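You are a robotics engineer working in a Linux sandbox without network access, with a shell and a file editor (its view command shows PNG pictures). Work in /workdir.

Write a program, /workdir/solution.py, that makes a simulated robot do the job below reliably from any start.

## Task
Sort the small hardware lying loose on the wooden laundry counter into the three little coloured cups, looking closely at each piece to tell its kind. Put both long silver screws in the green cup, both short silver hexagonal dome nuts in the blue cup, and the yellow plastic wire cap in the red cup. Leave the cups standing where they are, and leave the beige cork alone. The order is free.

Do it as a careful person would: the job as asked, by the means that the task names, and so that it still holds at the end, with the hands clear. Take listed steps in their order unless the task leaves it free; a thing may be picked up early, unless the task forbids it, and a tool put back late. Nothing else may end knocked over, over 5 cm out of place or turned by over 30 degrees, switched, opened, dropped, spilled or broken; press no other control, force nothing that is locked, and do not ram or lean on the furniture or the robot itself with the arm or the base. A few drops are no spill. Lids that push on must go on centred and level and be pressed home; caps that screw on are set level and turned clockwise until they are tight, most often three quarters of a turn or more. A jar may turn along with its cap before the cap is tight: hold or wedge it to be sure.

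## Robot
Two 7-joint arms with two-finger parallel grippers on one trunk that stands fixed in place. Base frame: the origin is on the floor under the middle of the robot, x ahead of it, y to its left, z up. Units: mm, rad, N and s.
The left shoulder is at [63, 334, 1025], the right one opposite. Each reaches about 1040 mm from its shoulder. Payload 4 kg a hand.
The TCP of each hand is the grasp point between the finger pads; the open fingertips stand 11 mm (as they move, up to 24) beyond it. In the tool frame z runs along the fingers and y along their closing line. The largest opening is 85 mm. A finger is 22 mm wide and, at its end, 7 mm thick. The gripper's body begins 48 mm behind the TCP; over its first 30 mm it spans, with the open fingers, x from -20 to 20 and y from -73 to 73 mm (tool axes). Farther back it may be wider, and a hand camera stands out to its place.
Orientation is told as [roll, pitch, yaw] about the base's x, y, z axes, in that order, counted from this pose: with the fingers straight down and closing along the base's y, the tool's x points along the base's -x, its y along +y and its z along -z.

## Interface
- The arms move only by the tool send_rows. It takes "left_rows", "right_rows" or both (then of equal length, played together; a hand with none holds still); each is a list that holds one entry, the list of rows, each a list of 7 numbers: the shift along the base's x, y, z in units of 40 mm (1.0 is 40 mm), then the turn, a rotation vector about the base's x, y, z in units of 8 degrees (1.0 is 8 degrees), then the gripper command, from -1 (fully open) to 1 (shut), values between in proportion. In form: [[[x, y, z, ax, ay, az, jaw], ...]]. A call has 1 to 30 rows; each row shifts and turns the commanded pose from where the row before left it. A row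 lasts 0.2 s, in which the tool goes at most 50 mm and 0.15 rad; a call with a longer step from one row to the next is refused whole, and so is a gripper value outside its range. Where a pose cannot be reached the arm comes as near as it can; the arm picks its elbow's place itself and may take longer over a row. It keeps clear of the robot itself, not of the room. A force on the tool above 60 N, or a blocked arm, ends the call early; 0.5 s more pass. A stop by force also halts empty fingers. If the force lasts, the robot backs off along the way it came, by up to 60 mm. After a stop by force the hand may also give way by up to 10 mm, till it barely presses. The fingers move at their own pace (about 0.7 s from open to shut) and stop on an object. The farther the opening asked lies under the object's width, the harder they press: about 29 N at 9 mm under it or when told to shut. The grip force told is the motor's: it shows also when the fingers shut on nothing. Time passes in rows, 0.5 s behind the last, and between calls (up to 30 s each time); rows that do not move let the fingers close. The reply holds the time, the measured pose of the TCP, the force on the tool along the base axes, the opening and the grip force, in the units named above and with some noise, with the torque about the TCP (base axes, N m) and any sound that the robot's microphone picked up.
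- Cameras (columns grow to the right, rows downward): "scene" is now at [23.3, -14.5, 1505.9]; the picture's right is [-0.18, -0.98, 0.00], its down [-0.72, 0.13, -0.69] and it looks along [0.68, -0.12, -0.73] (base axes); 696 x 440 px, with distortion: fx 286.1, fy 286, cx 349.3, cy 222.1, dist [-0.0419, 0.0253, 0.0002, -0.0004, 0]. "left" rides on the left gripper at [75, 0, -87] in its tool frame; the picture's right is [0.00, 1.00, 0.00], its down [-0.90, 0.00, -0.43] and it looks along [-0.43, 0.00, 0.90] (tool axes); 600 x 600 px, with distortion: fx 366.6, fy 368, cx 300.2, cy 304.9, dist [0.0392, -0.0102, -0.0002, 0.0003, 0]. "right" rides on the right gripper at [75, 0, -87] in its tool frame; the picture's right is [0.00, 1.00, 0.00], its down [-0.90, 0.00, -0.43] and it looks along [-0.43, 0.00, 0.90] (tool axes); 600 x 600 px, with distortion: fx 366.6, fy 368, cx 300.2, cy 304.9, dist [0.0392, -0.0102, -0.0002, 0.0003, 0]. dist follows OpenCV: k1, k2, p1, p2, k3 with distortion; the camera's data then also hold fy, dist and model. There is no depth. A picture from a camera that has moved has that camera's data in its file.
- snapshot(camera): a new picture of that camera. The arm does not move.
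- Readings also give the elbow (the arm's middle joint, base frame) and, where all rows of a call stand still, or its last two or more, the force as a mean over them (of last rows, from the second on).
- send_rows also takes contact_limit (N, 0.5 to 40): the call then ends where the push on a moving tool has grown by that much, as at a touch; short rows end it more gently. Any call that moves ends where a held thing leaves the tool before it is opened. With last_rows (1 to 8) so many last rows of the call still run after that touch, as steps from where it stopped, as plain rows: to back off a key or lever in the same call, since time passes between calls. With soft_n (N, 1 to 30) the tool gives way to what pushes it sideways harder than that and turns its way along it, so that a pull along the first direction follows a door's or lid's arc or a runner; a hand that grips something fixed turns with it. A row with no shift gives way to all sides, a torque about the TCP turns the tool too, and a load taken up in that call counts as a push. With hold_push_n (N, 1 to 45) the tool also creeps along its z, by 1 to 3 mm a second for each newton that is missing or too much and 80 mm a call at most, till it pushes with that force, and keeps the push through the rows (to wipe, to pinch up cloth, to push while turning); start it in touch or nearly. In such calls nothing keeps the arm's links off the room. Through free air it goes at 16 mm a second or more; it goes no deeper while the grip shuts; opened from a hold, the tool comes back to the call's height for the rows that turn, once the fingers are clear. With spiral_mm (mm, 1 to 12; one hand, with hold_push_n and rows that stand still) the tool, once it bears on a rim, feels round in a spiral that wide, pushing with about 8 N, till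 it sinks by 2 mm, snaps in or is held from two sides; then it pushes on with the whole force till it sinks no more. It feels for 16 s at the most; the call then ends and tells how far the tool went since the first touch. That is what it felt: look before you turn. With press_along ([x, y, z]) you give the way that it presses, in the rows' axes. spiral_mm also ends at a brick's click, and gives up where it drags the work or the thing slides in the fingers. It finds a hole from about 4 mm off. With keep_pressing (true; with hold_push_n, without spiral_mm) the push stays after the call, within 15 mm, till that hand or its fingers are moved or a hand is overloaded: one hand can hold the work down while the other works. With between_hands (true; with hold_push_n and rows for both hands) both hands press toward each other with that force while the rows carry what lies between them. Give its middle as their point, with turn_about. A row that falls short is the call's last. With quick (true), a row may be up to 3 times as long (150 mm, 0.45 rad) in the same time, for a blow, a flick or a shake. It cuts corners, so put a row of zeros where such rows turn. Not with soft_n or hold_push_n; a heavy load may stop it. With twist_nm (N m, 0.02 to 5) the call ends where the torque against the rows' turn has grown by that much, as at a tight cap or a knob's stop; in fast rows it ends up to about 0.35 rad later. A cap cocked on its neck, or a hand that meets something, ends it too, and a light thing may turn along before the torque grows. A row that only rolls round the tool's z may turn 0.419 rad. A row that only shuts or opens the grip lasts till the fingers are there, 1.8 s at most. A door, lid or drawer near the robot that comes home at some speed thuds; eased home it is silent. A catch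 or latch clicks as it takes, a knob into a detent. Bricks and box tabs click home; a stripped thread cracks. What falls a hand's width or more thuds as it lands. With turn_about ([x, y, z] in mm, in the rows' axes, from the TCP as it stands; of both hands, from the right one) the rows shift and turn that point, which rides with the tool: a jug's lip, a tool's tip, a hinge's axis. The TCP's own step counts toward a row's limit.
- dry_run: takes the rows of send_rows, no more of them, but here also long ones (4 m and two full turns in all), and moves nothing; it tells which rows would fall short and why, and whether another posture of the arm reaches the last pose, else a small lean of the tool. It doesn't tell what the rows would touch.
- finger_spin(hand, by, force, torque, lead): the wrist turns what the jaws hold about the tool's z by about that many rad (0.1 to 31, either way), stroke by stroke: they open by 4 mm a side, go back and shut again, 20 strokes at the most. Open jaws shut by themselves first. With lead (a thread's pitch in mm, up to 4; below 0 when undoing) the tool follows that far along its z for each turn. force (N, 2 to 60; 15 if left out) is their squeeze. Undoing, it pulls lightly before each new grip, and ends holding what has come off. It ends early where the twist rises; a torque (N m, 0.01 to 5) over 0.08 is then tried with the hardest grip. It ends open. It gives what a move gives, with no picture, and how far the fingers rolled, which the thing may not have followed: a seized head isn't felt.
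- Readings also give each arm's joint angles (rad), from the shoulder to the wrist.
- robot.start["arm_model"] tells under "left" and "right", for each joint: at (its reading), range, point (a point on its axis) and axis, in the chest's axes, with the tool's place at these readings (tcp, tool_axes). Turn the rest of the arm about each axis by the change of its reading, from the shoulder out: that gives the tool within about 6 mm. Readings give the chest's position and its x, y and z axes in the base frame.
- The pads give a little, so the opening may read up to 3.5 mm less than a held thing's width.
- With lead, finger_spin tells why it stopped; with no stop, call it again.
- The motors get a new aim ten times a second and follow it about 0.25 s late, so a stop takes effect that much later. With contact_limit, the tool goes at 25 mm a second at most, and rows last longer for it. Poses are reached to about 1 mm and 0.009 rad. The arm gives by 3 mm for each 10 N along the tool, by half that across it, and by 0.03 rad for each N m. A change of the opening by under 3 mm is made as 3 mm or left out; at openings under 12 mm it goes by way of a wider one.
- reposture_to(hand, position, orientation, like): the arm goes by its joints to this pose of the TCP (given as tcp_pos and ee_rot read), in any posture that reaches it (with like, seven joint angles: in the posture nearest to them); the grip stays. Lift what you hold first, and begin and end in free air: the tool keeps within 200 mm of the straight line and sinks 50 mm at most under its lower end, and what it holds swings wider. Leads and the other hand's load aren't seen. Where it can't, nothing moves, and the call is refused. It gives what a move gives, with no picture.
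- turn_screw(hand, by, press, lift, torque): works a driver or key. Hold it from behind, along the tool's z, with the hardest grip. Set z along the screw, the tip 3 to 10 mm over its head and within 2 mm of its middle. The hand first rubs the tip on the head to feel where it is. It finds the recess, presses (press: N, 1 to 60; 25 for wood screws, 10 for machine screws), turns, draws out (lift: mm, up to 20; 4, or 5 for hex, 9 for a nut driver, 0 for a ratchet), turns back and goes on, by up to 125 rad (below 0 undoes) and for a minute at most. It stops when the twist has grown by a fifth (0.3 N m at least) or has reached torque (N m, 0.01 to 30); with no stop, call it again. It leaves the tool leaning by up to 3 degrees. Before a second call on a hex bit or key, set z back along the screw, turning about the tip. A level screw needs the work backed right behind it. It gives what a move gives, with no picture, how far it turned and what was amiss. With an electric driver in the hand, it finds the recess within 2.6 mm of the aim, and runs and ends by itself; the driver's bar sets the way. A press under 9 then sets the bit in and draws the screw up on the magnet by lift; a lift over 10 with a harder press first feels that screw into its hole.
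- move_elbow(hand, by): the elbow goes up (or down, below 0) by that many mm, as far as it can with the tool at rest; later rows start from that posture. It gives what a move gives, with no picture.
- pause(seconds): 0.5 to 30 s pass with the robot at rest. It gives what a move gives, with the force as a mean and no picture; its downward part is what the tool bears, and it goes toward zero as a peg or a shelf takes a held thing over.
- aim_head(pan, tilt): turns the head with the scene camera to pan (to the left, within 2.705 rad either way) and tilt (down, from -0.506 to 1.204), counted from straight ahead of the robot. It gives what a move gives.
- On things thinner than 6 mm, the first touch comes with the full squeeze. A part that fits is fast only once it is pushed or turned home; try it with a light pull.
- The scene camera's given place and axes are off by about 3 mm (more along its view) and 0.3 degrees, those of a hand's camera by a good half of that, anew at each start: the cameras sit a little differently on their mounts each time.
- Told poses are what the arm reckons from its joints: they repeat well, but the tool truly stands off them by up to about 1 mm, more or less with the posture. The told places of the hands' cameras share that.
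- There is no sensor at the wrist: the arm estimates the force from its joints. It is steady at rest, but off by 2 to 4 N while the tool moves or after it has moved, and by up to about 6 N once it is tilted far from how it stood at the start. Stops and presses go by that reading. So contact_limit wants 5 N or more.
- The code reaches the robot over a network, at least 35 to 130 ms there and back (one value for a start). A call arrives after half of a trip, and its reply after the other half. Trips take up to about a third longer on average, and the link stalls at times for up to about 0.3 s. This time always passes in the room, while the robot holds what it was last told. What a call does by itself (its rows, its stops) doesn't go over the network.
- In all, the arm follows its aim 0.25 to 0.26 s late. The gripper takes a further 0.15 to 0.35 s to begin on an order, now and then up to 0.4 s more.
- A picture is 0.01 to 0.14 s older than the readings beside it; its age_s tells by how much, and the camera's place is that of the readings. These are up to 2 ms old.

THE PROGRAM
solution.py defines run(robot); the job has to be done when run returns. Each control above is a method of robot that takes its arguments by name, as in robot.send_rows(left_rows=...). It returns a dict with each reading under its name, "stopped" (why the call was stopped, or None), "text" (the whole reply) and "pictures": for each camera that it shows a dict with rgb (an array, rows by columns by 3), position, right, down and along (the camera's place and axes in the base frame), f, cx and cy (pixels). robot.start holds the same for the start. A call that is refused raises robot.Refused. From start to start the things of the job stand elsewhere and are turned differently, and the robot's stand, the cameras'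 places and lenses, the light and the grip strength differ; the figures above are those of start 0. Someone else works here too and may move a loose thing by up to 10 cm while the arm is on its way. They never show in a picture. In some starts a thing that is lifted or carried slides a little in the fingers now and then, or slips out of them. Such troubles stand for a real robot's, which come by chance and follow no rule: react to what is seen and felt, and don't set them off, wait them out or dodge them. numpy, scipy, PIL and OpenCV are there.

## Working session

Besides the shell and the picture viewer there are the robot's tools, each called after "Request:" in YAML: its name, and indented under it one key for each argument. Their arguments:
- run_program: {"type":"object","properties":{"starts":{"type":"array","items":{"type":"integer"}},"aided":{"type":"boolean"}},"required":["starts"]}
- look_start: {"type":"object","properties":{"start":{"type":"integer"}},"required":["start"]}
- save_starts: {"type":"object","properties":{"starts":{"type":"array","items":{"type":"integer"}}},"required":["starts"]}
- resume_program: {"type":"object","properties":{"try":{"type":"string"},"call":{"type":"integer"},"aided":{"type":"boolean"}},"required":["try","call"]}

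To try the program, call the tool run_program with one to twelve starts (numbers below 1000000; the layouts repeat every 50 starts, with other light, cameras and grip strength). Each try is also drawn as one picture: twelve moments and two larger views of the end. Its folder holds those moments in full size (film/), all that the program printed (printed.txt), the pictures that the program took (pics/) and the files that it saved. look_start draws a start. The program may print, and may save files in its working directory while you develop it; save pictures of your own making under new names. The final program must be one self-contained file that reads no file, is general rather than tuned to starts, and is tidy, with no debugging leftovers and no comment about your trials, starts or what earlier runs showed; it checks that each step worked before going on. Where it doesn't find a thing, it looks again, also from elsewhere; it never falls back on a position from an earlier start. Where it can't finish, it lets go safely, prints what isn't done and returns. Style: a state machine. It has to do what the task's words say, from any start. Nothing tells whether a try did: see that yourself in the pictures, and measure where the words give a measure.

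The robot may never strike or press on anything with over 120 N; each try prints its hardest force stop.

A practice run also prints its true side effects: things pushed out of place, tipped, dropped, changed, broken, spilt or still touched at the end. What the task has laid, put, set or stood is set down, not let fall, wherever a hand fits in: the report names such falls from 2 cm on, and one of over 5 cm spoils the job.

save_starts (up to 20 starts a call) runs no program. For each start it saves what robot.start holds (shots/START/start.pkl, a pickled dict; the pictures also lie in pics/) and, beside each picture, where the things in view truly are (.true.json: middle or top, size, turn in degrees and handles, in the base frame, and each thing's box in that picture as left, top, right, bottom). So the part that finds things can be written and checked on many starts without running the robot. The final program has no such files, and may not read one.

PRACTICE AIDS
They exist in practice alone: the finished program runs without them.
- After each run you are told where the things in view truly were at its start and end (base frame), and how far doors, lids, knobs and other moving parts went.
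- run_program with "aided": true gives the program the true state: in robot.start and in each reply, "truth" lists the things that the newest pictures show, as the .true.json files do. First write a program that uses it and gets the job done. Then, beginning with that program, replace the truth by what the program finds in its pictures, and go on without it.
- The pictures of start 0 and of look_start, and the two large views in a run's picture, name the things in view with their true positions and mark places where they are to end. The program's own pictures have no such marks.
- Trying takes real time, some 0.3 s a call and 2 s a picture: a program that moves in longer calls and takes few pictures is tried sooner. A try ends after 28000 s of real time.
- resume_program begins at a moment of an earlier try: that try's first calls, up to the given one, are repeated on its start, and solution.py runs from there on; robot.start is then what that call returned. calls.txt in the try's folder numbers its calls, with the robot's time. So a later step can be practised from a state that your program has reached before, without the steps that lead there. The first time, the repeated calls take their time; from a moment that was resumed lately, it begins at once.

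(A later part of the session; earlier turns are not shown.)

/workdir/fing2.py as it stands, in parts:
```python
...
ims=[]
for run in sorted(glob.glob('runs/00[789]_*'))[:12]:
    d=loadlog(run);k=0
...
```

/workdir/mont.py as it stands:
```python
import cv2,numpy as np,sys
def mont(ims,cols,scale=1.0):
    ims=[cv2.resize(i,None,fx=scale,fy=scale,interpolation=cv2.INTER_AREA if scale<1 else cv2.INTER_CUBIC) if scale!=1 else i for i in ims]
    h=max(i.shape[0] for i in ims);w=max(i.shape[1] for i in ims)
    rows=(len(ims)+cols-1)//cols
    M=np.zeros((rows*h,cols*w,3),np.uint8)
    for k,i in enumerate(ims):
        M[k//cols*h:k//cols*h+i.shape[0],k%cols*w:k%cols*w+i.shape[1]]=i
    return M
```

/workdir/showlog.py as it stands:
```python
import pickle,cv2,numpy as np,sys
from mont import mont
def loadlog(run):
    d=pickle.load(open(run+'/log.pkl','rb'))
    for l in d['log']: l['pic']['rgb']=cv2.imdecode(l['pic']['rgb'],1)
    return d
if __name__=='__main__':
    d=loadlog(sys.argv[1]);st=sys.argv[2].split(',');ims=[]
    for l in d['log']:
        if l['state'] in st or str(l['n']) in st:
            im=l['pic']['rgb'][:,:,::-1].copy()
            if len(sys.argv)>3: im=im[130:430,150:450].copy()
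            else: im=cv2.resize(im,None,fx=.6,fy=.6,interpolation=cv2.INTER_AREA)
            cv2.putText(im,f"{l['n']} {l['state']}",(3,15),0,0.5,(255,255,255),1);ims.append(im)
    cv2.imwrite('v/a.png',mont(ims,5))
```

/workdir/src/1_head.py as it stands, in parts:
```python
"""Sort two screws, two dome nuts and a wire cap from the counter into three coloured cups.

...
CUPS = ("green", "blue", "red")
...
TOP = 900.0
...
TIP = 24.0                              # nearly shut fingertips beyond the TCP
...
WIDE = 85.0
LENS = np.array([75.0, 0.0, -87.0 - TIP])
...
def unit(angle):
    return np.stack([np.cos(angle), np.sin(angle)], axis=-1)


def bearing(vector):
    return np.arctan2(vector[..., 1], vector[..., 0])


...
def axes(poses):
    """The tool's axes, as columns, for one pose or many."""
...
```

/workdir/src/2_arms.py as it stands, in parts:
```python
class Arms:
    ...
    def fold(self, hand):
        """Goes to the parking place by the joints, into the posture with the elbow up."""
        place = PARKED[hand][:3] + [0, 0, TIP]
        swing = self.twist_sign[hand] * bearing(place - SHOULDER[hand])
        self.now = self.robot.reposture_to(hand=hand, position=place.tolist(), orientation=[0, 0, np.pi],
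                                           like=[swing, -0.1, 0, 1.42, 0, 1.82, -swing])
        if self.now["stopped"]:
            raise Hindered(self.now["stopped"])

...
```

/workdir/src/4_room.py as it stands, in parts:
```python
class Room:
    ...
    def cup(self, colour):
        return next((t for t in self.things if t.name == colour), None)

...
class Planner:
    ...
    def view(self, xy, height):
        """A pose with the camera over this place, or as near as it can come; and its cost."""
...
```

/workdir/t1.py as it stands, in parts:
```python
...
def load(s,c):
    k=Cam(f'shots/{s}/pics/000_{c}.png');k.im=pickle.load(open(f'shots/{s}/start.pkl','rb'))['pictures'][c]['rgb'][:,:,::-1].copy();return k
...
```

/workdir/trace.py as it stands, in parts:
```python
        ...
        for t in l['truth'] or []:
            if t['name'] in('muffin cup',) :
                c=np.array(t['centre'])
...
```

View /workdir/v/a.png

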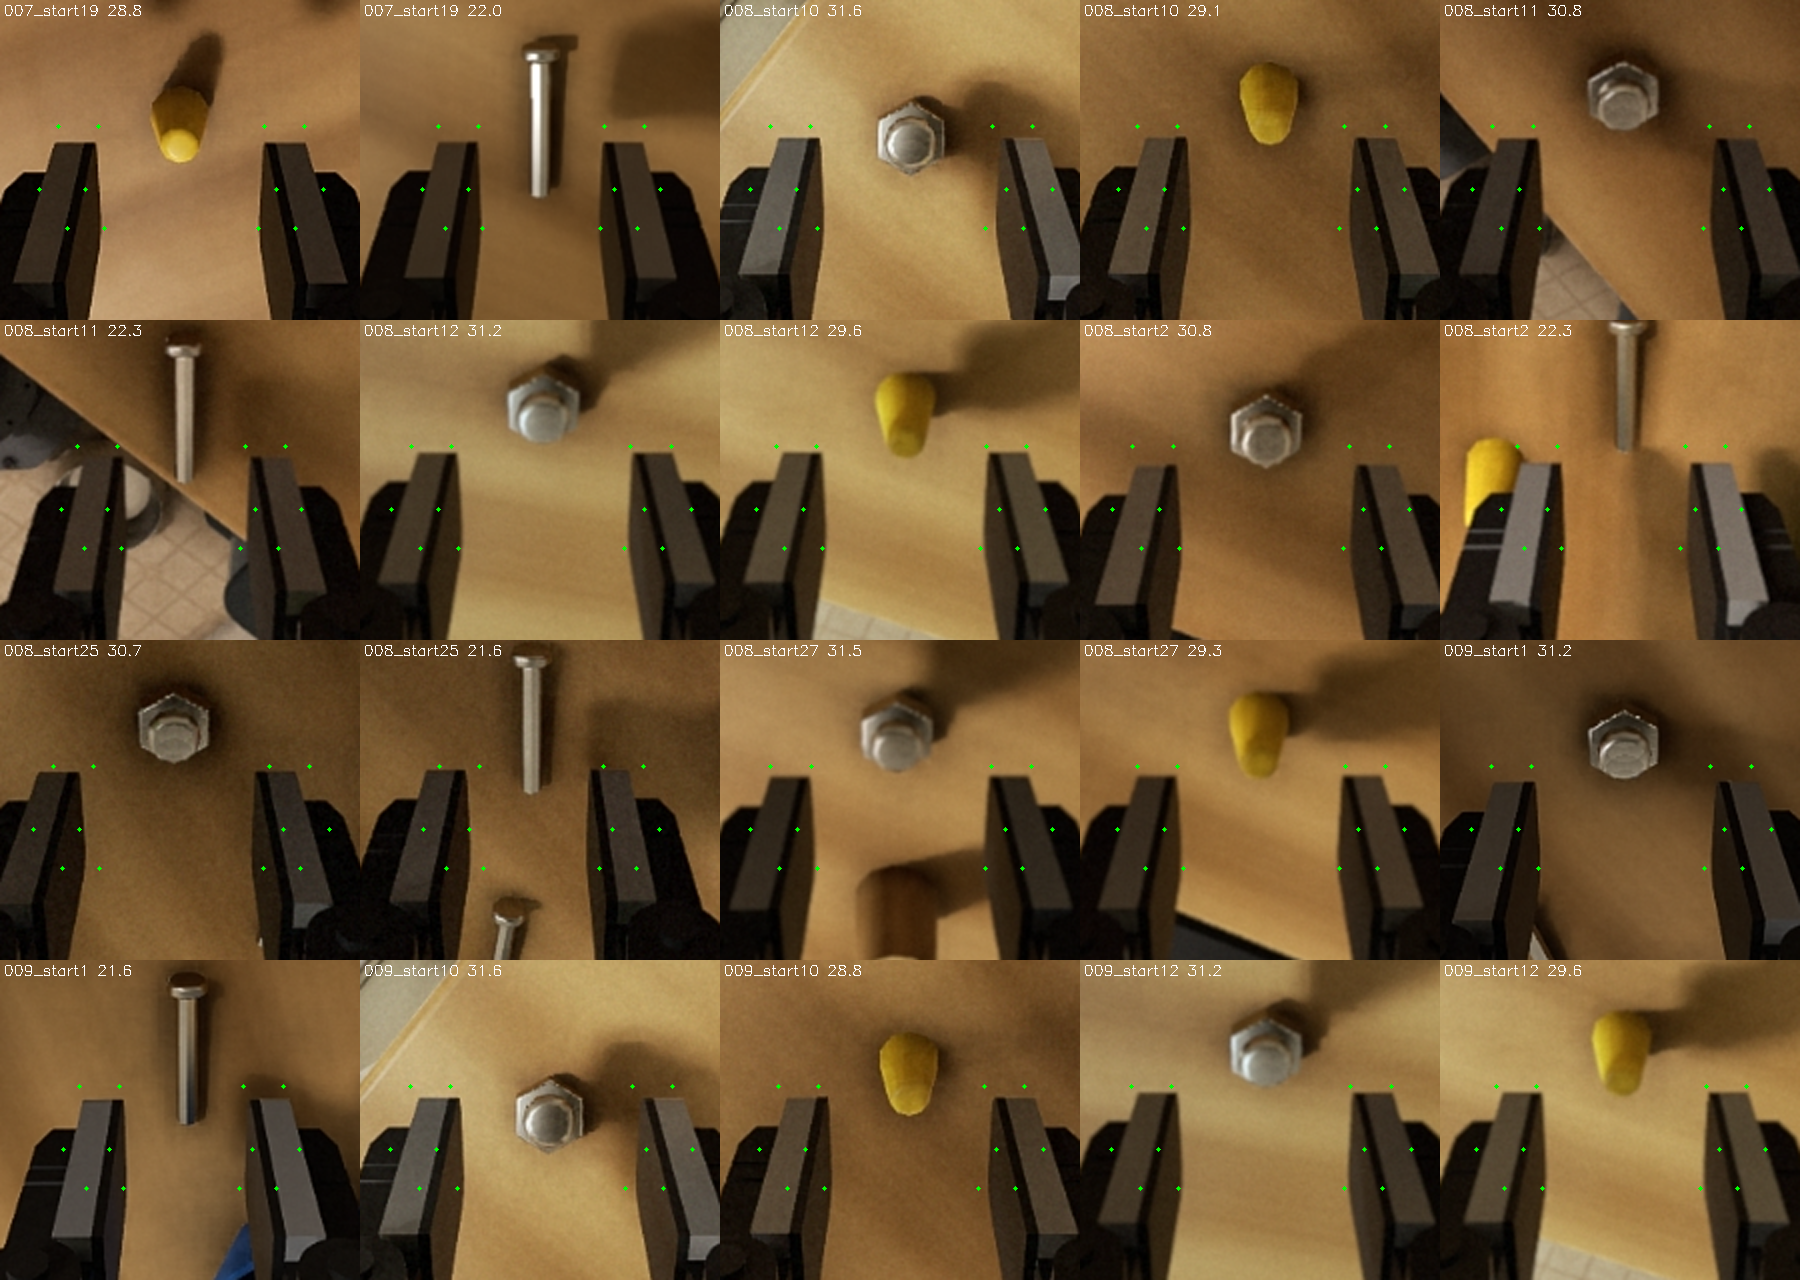

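```bash
cd /workdir; cat > src/3_sight.py <<'E'

class Patch:
    """A picture's colours at a grid of places: tint (log R/G, log G/B), light, and what is in view."""

    def __init__(self, places, colours):
        self.places = places
        self.tint = colours[..., :2] - colours[..., 1:3]
        self.light = colours[..., :3].mean(axis=-1)
        self.visible = colours[..., 3] > 0.99

    def coloured(self, colour):
        """Where the colour is that of a cup."""
        warm, yellow = self.tint[..., 0], self.tint[..., 1]
        return self.visible & {"green": (warm < -0.1) & (yellow > 0.25),
                               "blue": (warm < -0.15) & (yellow < -0.15),
                               "red": (warm > 0.55) & (warm > 2 * yellow)}[colour]


class View:
    """A picture, with the means to read it as seen from above."""

    def __init__(self, picture):
        self.picture = picture
        self.eye = np.array(picture["position"], float)
        self.frame = np.array([picture["right"], picture["down"], picture["along"]])
        logs = np.log(cv2.GaussianBlur(picture["rgb"].astype(np.float32), (0, 0), 0.8) + 10)
        self.layers = np.dstack([logs, np.ones_like(logs[..., 0])])

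    def pixels(self, rays):
        """The columns and rows of directions given in the camera's own axes."""
        lens = self.picture
        k1, k2 = lens["dist"][:2]
        flat = rays[..., :2] / np.maximum(rays[..., 2:], 1e-3)
        square = np.minimum(np.sum(flat ** 2, axis=-1, keepdims=True), 2.5)
        flat = flat * (1 + k1 * square + k2 * square ** 2)
        return (flat * [lens["f"], lens["fy"]] + [lens["cx"], lens["cy"]]).astype(np.float32)

    def patch(self, places, height):
        """What the picture shows at a grid of places that lie this high over the counter."""
        rays = (places - self.eye[:2]) @ self.frame.T[:2] + (TOP + height - self.eye[2]) * self.frame[:, 2]
        return Patch(places, cv2.remap(self.layers, self.pixels(rays), None, cv2.INTER_LINEAR))

    def lifted(self, xy, height, new_height):
        """The place at a new height that lies on the same ray."""
        drop = self.eye[2] - TOP
        return self.eye[:2] + (xy - self.eye[:2]) * (drop - new_height) / (drop - height)


def grid(low, high, step):
    spans = [np.arange(a, b + step / 2, step) for a, b in zip(low, high)]
    return np.stack(np.meshgrid(*spans, indexing="ij"), axis=-1)


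def disc(radius):
    return cv2.getStructuringElement(cv2.MORPH_ELLIPSE, (2 * radius + 1,) * 2)


def morph(mask, operation, radius):
    return cv2.morphologyEx(np.uint8(mask), operation, disc(radius)) > 0


def grown(mask, radius):
    return morph(mask, cv2.MORPH_DILATE, radius)


def blobs(mask, least):
    """The connected parts of a mask that have at least so many cells, largest first."""
    _, labels, stats, _ = cv2.connectedComponentsWithStats(np.uint8(mask))
    return [labels == n for n in np.argsort(-stats[:, 4]) if n and stats[n, 4] >= least]


def hull(mask):
    points = cv2.findNonZero(np.uint8(mask))
    filled = np.zeros(mask.shape, np.uint8)
    return (filled if points is None else cv2.fillConvexPoly(filled, cv2.convexHull(points), 1)) > 0
E
cat > ev0.py <<'E'
from showlog import *
import glob
exec(''.join(open('src/'+f).read() for f in ['1_head.py','3_sight.py']))
rows={}
for run in sorted(glob.glob('runs/00[789]_*')):
    d=loadlog(run)
    for l in d['log']:
        if l['cam']=='scene' or l['state'] not in('SURVEY','CONFIRM'):continue
        v=View(l['pic']);v.layers[350:,:,3]=0
        for t in l['truth']:
            c=np.array(t['centre'])
            if t['name']=='muffin cup':
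                P=v.patch((c[:2]+unit(np.arange(40)/40*6.283)[None]*np.array([22,26,29])[:,None,None]),31)
                if P.visible.all():
                    m=np.median(P.tint.reshape(-1,2),0);k='red' if m[0]>0 else 'green' if m[1]>0 else 'blue'
                    rows.setdefault(k,[]).append(P.tint.reshape(-1,2))
            if t['name']=='wire cap' and c[2]<913:
                P=v.patch(grid(c[:2]-2,c[:2]+2,1),14)
                if P.visible.all(): rows.setdefault('cap',[]).append(P.tint.reshape(-1,2))
            if t['name']=='cap nut' and c[2]<908:
                P=v.patch(grid(c[:2]-3,c[:2]+3,1),11)
                if P.visible.all(): rows.setdefault('nut',[]).append(P.tint.reshape(-1,2))
        P=v.patch(grid(d['room'][0]+[30,300],d['room'][0]+[400,900],8),0)
        rows.setdefault('wood',[]).append(P.tint[P.visible])
im=np.full((800,900,3),255,np.uint8)
for k,c in dict(wood=(0,120,200),red=(0,0,255),green=(0,160,0),blue=(255,0,0),cap=(0,200,200),nut=(60,60,60)).items():
    a=np.concatenate(rows[k]);print(k,np.percentile(a,[1,5,50,95,99],axis=0).T.round(2).tolist())
    a=a[np.random.permutation(len(a))[:30000]]
    im[np.clip(np.int32(500-a[:,1]*300),0,799),np.clip(np.int32(400+a[:,0]*300),0,899)]=c
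for x in np.arange(-1,1.6,.5):
    cv2.line(im,(int(400+x*300),0),(int(400+x*300),800),(200,200,200));cv2.line(im,(0,int(500-x*300)),(900,int(500-x*300)),(200,200,200))
cv2.circle(im,(400,500),5,(0,0,0))
cv2.imwrite('v/a.png',im)
E
python3 ev0.py
```

```text
wood [[-0.68, 0.03, 0.3, 0.38, 1.36], [-0.52, 0.29, 0.54, 0.69, 1.07]]
red [[-0.67, 0.24, 1.46, 1.64, 1.69], [-0.44, 0.01, 0.15, 0.36, 0.57]]
green [[-0.78, -0.73, -0.58, -0.44, -0.14], [0.31, 0.77, 1.09, 1.36, 1.42]]
blue [[-0.86, -0.82, -0.68, -0.29, -0.12], [-0.76, -0.68, -0.52, -0.42, -0.32]]
cap [[0.02, 0.03, 0.16, 0.33, 0.39], [0.72, 0.86, 1.14, 1.53, 1.8]]
nut [[-0.0, 0.03, 0.1, 0.18, 0.23], [0.05, 0.09, 0.22, 0.33, 0.42]]
```

View /workdir/v/a.png

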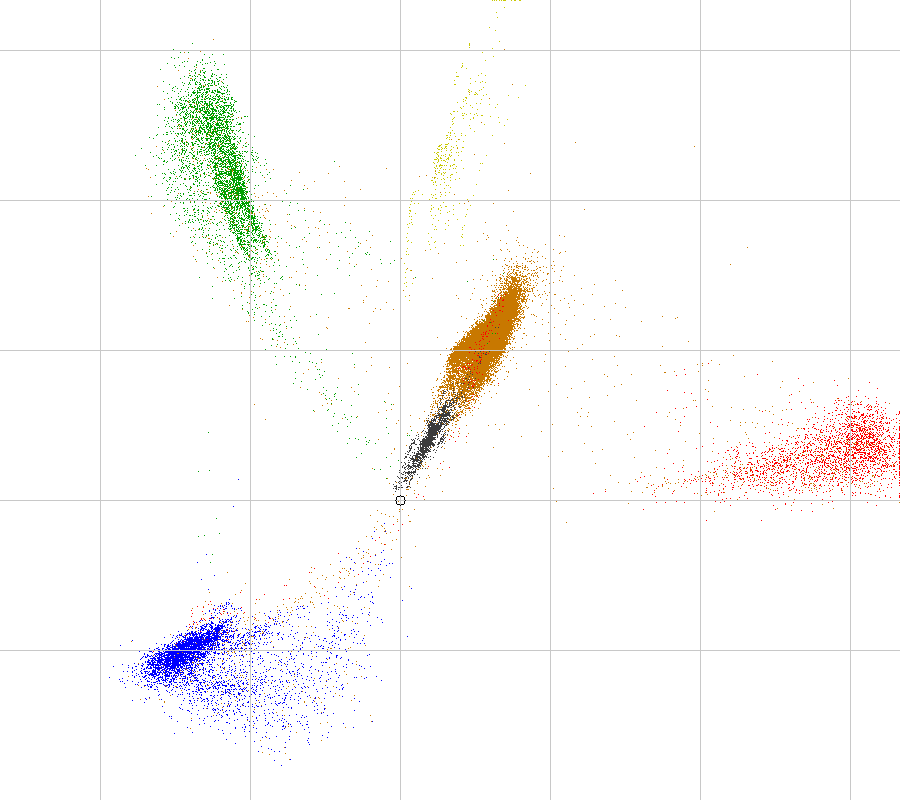

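```bash
cd /workdir; cat > t3.py <<'E'
import pickle,numpy as np
from scipy.spatial.transform import Rotation
np.set_printoptions(suppress=True,linewidth=200)
for s in range(0,30,2):
    d=pickle.load(open(f'shots/{s}/start.pkl','rb'));o=[]
    for h in('left','right'):
        T=Rotation.from_euler('xyz',d[h+'_ee_rot']).as_matrix()@np.diag([-1,1,-1]);p=d['pictures'][h]
        o.append(f"{((p['position']-np.array(d[h+'_tcp_pos']))@T).round(1)} {(np.array(p['along'])@T).round(3)} f{p['f']} c{p['cx']},{p['cy']} k{p['dist'][0]}")
    print(s,*o,np.array(d['chest axes'])[0],d['pictures']['scene']['f'],d['pictures']['scene']['dist'][:2])
E
python3 t3.py
```

```text
0 [ 74.8   0.2 -87.1] [-0.43  -0.     0.903] f366.6 c300.2,304.9 k0.0392 [ 75.1  -0.3 -87.2] [-0.431 -0.     0.902] f366.6 c300.2,304.9 k0.0392 [1.     0.0004 0.    ] 286.1 [-0.0419  0.0253]
2 [ 74.9   0.2 -87.2] [-0.43  -0.001  0.903] f366.6 c300.2,304.9 k0.0392 [ 74.2   0.1 -87.1] [-0.429  0.     0.903] f366.6 c300.2,304.9 k0.0392 [1.     0.0004 0.    ] 369.1 [-0.0419  0.0253]
4 [ 74.8  -0.  -87.5] [-0.431  0.     0.902] f366.6 c300.2,304.9 k0.0392 [ 75.3  -0.5 -87.4] [-0.431  0.002  0.902] f366.6 c300.2,304.9 k0.0392 [1.     0.0004 0.    ] 321.9 [-0.0419  0.0253]
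6 [ 75.3  -0.1 -87.2] [-0.431  0.     0.902] f366.6 c300.2,304.9 k0.0392 [ 74.9   0.6 -87.4] [-0.431 -0.001  0.902] f366.6 c300.2,304.9 k0.0392 [1.     0.0004 0.    ] 353.9 [-0.0419  0.0253]
8 [ 75.   -0.3 -87.3] [-0.43   0.     0.903] f366.6 c300.2,304.9 k0.0392 [ 75.5  -0.3 -87.8] [-0.429 -0.001  0.903] f366.6 c300.2,304.9 k0.0392 [1.     0.0004 0.    ] 343.4 [-0.0419  0.0253]
10 [ 74.7   0.1 -87.3] [-0.431 -0.     0.902] f366.6 c300.2,304.9 k0.0392 [ 75.8  -0.3 -87.8] [-0.431  0.     0.902] f366.6 c300.2,304.9 k0.0392 [1.     0.0004 0.    ] 282.9 [-0.0419  0.0253]
12 [ 75.3   0.1 -87.5] [-0.429 -0.     0.903] f366.6 c300.2,304.9 k0.0392 [ 74.8   0.2 -87.2] [-0.43  -0.     0.903] f366.6 c300.2,304.9 k0.0392 [1.     0.0004 0.    ] 341.5 [-0.0419  0.0253]
14 [ 75.1   0.1 -87.5] [-0.43   0.001  0.903] f366.6 c300.2,304.9 k0.0392 [ 74.7   0.4 -87.5] [-0.43   0.001  0.903] f366.6 c300.2,304.9 k0.0392 [1. 0. 0.] 326.7 [-0.0419  0.0253]
16 [ 75.2   0.1 -87.4] [-0.431 -0.002  0.902] f366.6 c300.2,304.9 k0.0392 [ 75.2   0.2 -87.3] [-0.432 -0.003  0.902] f366.6 c300.2,304.9 k0.0392 [1. 0. 0.] 300.3 [-0.0419  0.0253]
18 [ 75.1  -0.1 -87.5] [-0.43  -0.     0.902] f366.6 c300.2,304.9 k0.0392 [ 76.    0.  -87.6] [-0.43  -0.     0.903] f366.6 c300.2,304.9 k0.0392 [1.     0.0004 0.    ] 365.0 [-0.0419  0.0253]
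20 [ 75.5   0.1 -87. ] [-0.431 -0.     0.902] f366.6 c300.2,304.9 k0.0392 [ 74.7   0.3 -87.6] [-0.431 -0.     0.902] f366.6 c300.2,304.9 k0.0392 [1.     0.0004 0.    ] 269.1 [-0.0419  0.0253]
22 [ 74.7  -0.3 -87.6] [-0.429 -0.001  0.903] f366.6 c300.2,304.9 k0.0392 [ 75.5  -0.4 -87.4] [-0.429 -0.001  0.903] f366.6 c300.2,304.9 k0.0392 [1.     0.0004 0.    ] 352.3 [-0.0419  0.0253]
24 [ 75.1  -0.1 -87.4] [-0.431  0.     0.903] f366.6 c300.2,304.9 k0.0392 [ 74.5   0.2 -87.1] [-0.431 -0.     0.902] f366.6 c300.2,304.9 k0.0392 [1.     0.0004 0.    ] 325.6 [-0.0419  0.0253]
26 [ 75.   -0.1 -87.3] [-0.43   0.     0.903] f366.6 c300.2,304.9 k0.0392 [ 75.4   0.5 -87.3] [-0.43   0.001  0.903] f366.6 c300.2,304.9 k0.0392 [1.     0.0004 0.    ] 351.4 [-0.0419  0.0253]
28 [ 75.1   0.  -87.2] [-0.43  -0.001  0.903] f366.6 c300.2,304.9 k0.0392 [ 75.    0.3 -87.8] [-0.43  -0.001  0.903] f366.6 c300.2,304.9 k0.0392 [1.     0.0004 0.    ] 294.4 [-0.0419  0.0253]
```

```bash
cd /workdir; cat > src/3b_hand.py <<'E'


class HandView(View):
    """A picture from a hand's camera, and the things on the counter that it shows."""

    def __init__(self, picture, opening, skew, room):
        super().__init__(picture)
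        self.opening = opening
        self.eye -= skew @ self.frame[:2]
        self.layers[grown(self.fingers(skew), 7), 3] = 0
        self.map = self.patch(grid(np.clip(self.eye[:2] - 280, room.low - 20, room.high - 20),
                                   np.clip(self.eye[:2] + 280, room.low + 20, room.high + 20), 1.0), 4)
        self.grey, self.yellow, self.wood, self.counter = self.materials()
        self.cups = [cup for cup in map(self.cup, CUPS) if cup]

    def fingers(self, skew):
        """The pixels that the hand's own fingers cover."""
        half = self.opening / 2
        sway = np.interp(self.opening, (35, WIDE), (0, 13))
        pad = product((-11, 11), (half, half + 7), (22 - sway, -16 - sway))
        link = product((-11, 11), (half + 4, half + 14), (9 - sway, -20 - sway))
        lever = [*product((-14, 18), (half + 2, half + 20), (-16 - sway,)),
                 *product((-14, 18), (min(half, 12), 66), (-50,))]
        palm = product((-20, 24), (0, 70), (-46, -55))
        covered = np.zeros(self.layers.shape[:2], np.uint8)
        for part, side in product(map(list, (pad, link, lever, palm)), (1, -1)):
            rays = (np.array(part) * [1, side, 1] - LENS - [0, 0, TIP]) @ LENS_AXES.T + np.r_[skew, 0]
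            cv2.fillConvexPoly(covered, cv2.convexHull(np.rint(self.pixels(rays)).astype(np.int32)), 1)
        return covered > 0

    def skew(self):
        """How far the camera sits off its told place, judged by where the fingertips appear."""
        half = self.opening / 2
        edges = [((11, half + y, 22), (0, -1)) for y in np.linspace(1, 6, 8)]
        edges += [((x, half, 22), (-1, 0)) for x in np.linspace(10, -10, 12)]
        edges += [((11, half + 7, z), (1, 0)) for z in np.linspace(21, 14, 4)]
        skews = grid((-5, -5), (5, 5), 0.2).reshape(-1, 2)
        contrast = np.zeros(len(skews))
        for (point, outward), side in product(edges, (1, -1)):
            ray = (np.array(point) * [1, side, 1] - LENS - [0, 0, TIP]) @ LENS_AXES.T
            pixels = self.pixels(ray + np.c_[skews, np.zeros(len(skews))])[None]
            step = np.float32(outward) * np.float32([1.5 * side, 1.5])
            beside, on = (cv2.remap(self.layers, pixels + way, None, cv2.INTER_LINEAR)[0, :, 0]
                          for way in (step, -step))
            contrast += beside - on
        return skews[np.argmax(contrast)]

    def materials(self):
        """Per cell: how much greyer and yellower it is than the wood around, wood, and counter."""
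        tint, visible = self.map.tint, self.map.visible
        warm, yellow = tint[..., 0], tint[..., 1]
        brown = visible & (warm > 0.12) & (warm < 0.6) & (yellow > 0.33) & (yellow < 0.9)
        usual = np.median(tint[brown], axis=0) if brown.any() else np.array([0.3, 0.55])
        depth = tint @ usual / (usual @ usual)
        hue = tint @ unit(bearing(usual) + np.pi / 2)
        woody = visible & (np.abs(hue) < 0.14) & (depth > 0.68) & (depth < 1.8)
        counter = morph(hull(morph(woody, cv2.MORPH_OPEN, 6)), cv2.MORPH_ERODE, 2)
        plain = counter & visible & (np.abs(hue) < 0.14) & (depth > 0.35) & (depth < 1.8)
        around = cv2.medianBlur(np.uint8(np.where(plain, depth, 1) * 100), 35) / 100
        grey = 1 - depth / around
        return grey, hue, plain & (grey < 0.2), counter
E
sed -i 's/^DOWN = /LENS_AXES = np.array([[0, 1, 0], [-0.9026, 0, -0.4305], [-0.4305, 0, 0.9026]])\nDOWN = /' src/1_head.py
cat > evlib.py <<'E'
from showlog import *
import glob,types
exec(''.join(open('src/'+f).read() for f in ['1_head.py','3_sight.py','3b_hand.py']))
np.set_printoptions(suppress=True,linewidth=200)
def runs(pat='runs/0*_*'):
    import os
    for run in sorted(glob.glob(pat)):
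        if int(run[5:8])<7 or not os.path.exists(run+'/log.pkl'): continue
        d=loadlog(run)
        if not d['room']: continue
        room=types.SimpleNamespace(low=d['room'][0],high=d['room'][1],things=[])
        yield run[5:],[l for l in d['log'] if l['cam']!='scene'],room
E
cat > ev1.py <<'E'
from evlib import *
if not hasattr(HandView,'cup'): HandView.cup=lambda s,c:None
ims=[]
for name,log,room in runs():
    o=[];sk=np.zeros(2)
    for l in log:
        if l['state']=='APPROACH':
            v=HandView(l['pic'],l['opening'],np.zeros(2),room);sk=v.skew();o.append(f"{l['cam'][0]}{sk.round(1)}")
    print(name,*o)
    if name in('008_start25','009_start2'):
      for l in [log[i] for i in(2,7,8,9)]:
        v=HandView(l['pic'],l['opening'],sk,room)
        im=l['pic']['rgb'][:,:,::-1].copy();im=np.uint8((im/255.)**.6*255)
        cs,_=cv2.findContours(np.uint8(v.fingers(sk)),cv2.RETR_LIST,cv2.CHAIN_APPROX_NONE);cv2.drawContours(im,cs,-1,(0,255,0),1);ims.append(im[250:])
cv2.imwrite('v/a.png',mont(ims,3))
E
time python3 ev1.py
```

```text
007_start19 l[-0.2  1.6] r[-0.2  1.6] r[-0.2  1.6] r[-0.2  1.8] r[-0.2  1.8] r[-0.2  1.8] r[-0.2  1.6]
008_start10 r[1.6 0.8] r[1.6 0.6] r[1.6 0.6] r[1.6 0.8]
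008_start11 r[1. 1.] r[1.  0.6] r[1. 1.] l[-1.2  1.8] l[-1.2  2. ]
008_start12 r[0.6 0. ] r[ 0.6 -0.2] r[ 0.6 -0.4] r[ 0.6 -0.4] r[0.8 0. ]
008_start2 r[0.8 2. ] r[0.8 1.6] r[0.8 2. ] r[0.8 1.6] r[0.8 2. ]
008_start25 r[-2.4 -0.4] r[-2.2 -0.6] r[-2.4 -0.4] r[-2.4 -0.4] r[-2.4 -0.4] r[-2.2 -0.4]
008_start27 r[-0.4  0.6] r[-0.4  0.6] r[-0.4  0.2] r[-0.4  0.4] r[-0.4  0.6]
009_start1 r[0.8 1.4] r[0.8 1. ] r[0.8 1.2] r[0.8 1.4] r[0.8 1. ]
009_start10 r[1.6 0.8] r[1.6 0.6] r[1.6 0.6] r[1.6 0.6] r[1.6 0.6]
009_start12 r[0.8 0. ] r[ 0.6 -0.2] r[ 0.6 -0.4] r[ 0.6 -0.4] r[0.8 0. ]
009_start2 r[0.8 2. ] r[0.8 1.6] r[0.8 2. ] r[0.8 1.6] r[0.8 2. ]
009_start25 r[-2.4 -0.4] r[-2.2 -0.6] r[-2.4 -0.4] r[-2.4 -0.4] r[-2.4 -0.4]
009_start3
real	0m7.510s
user	0m7.218s
sys	0m0.267s
```

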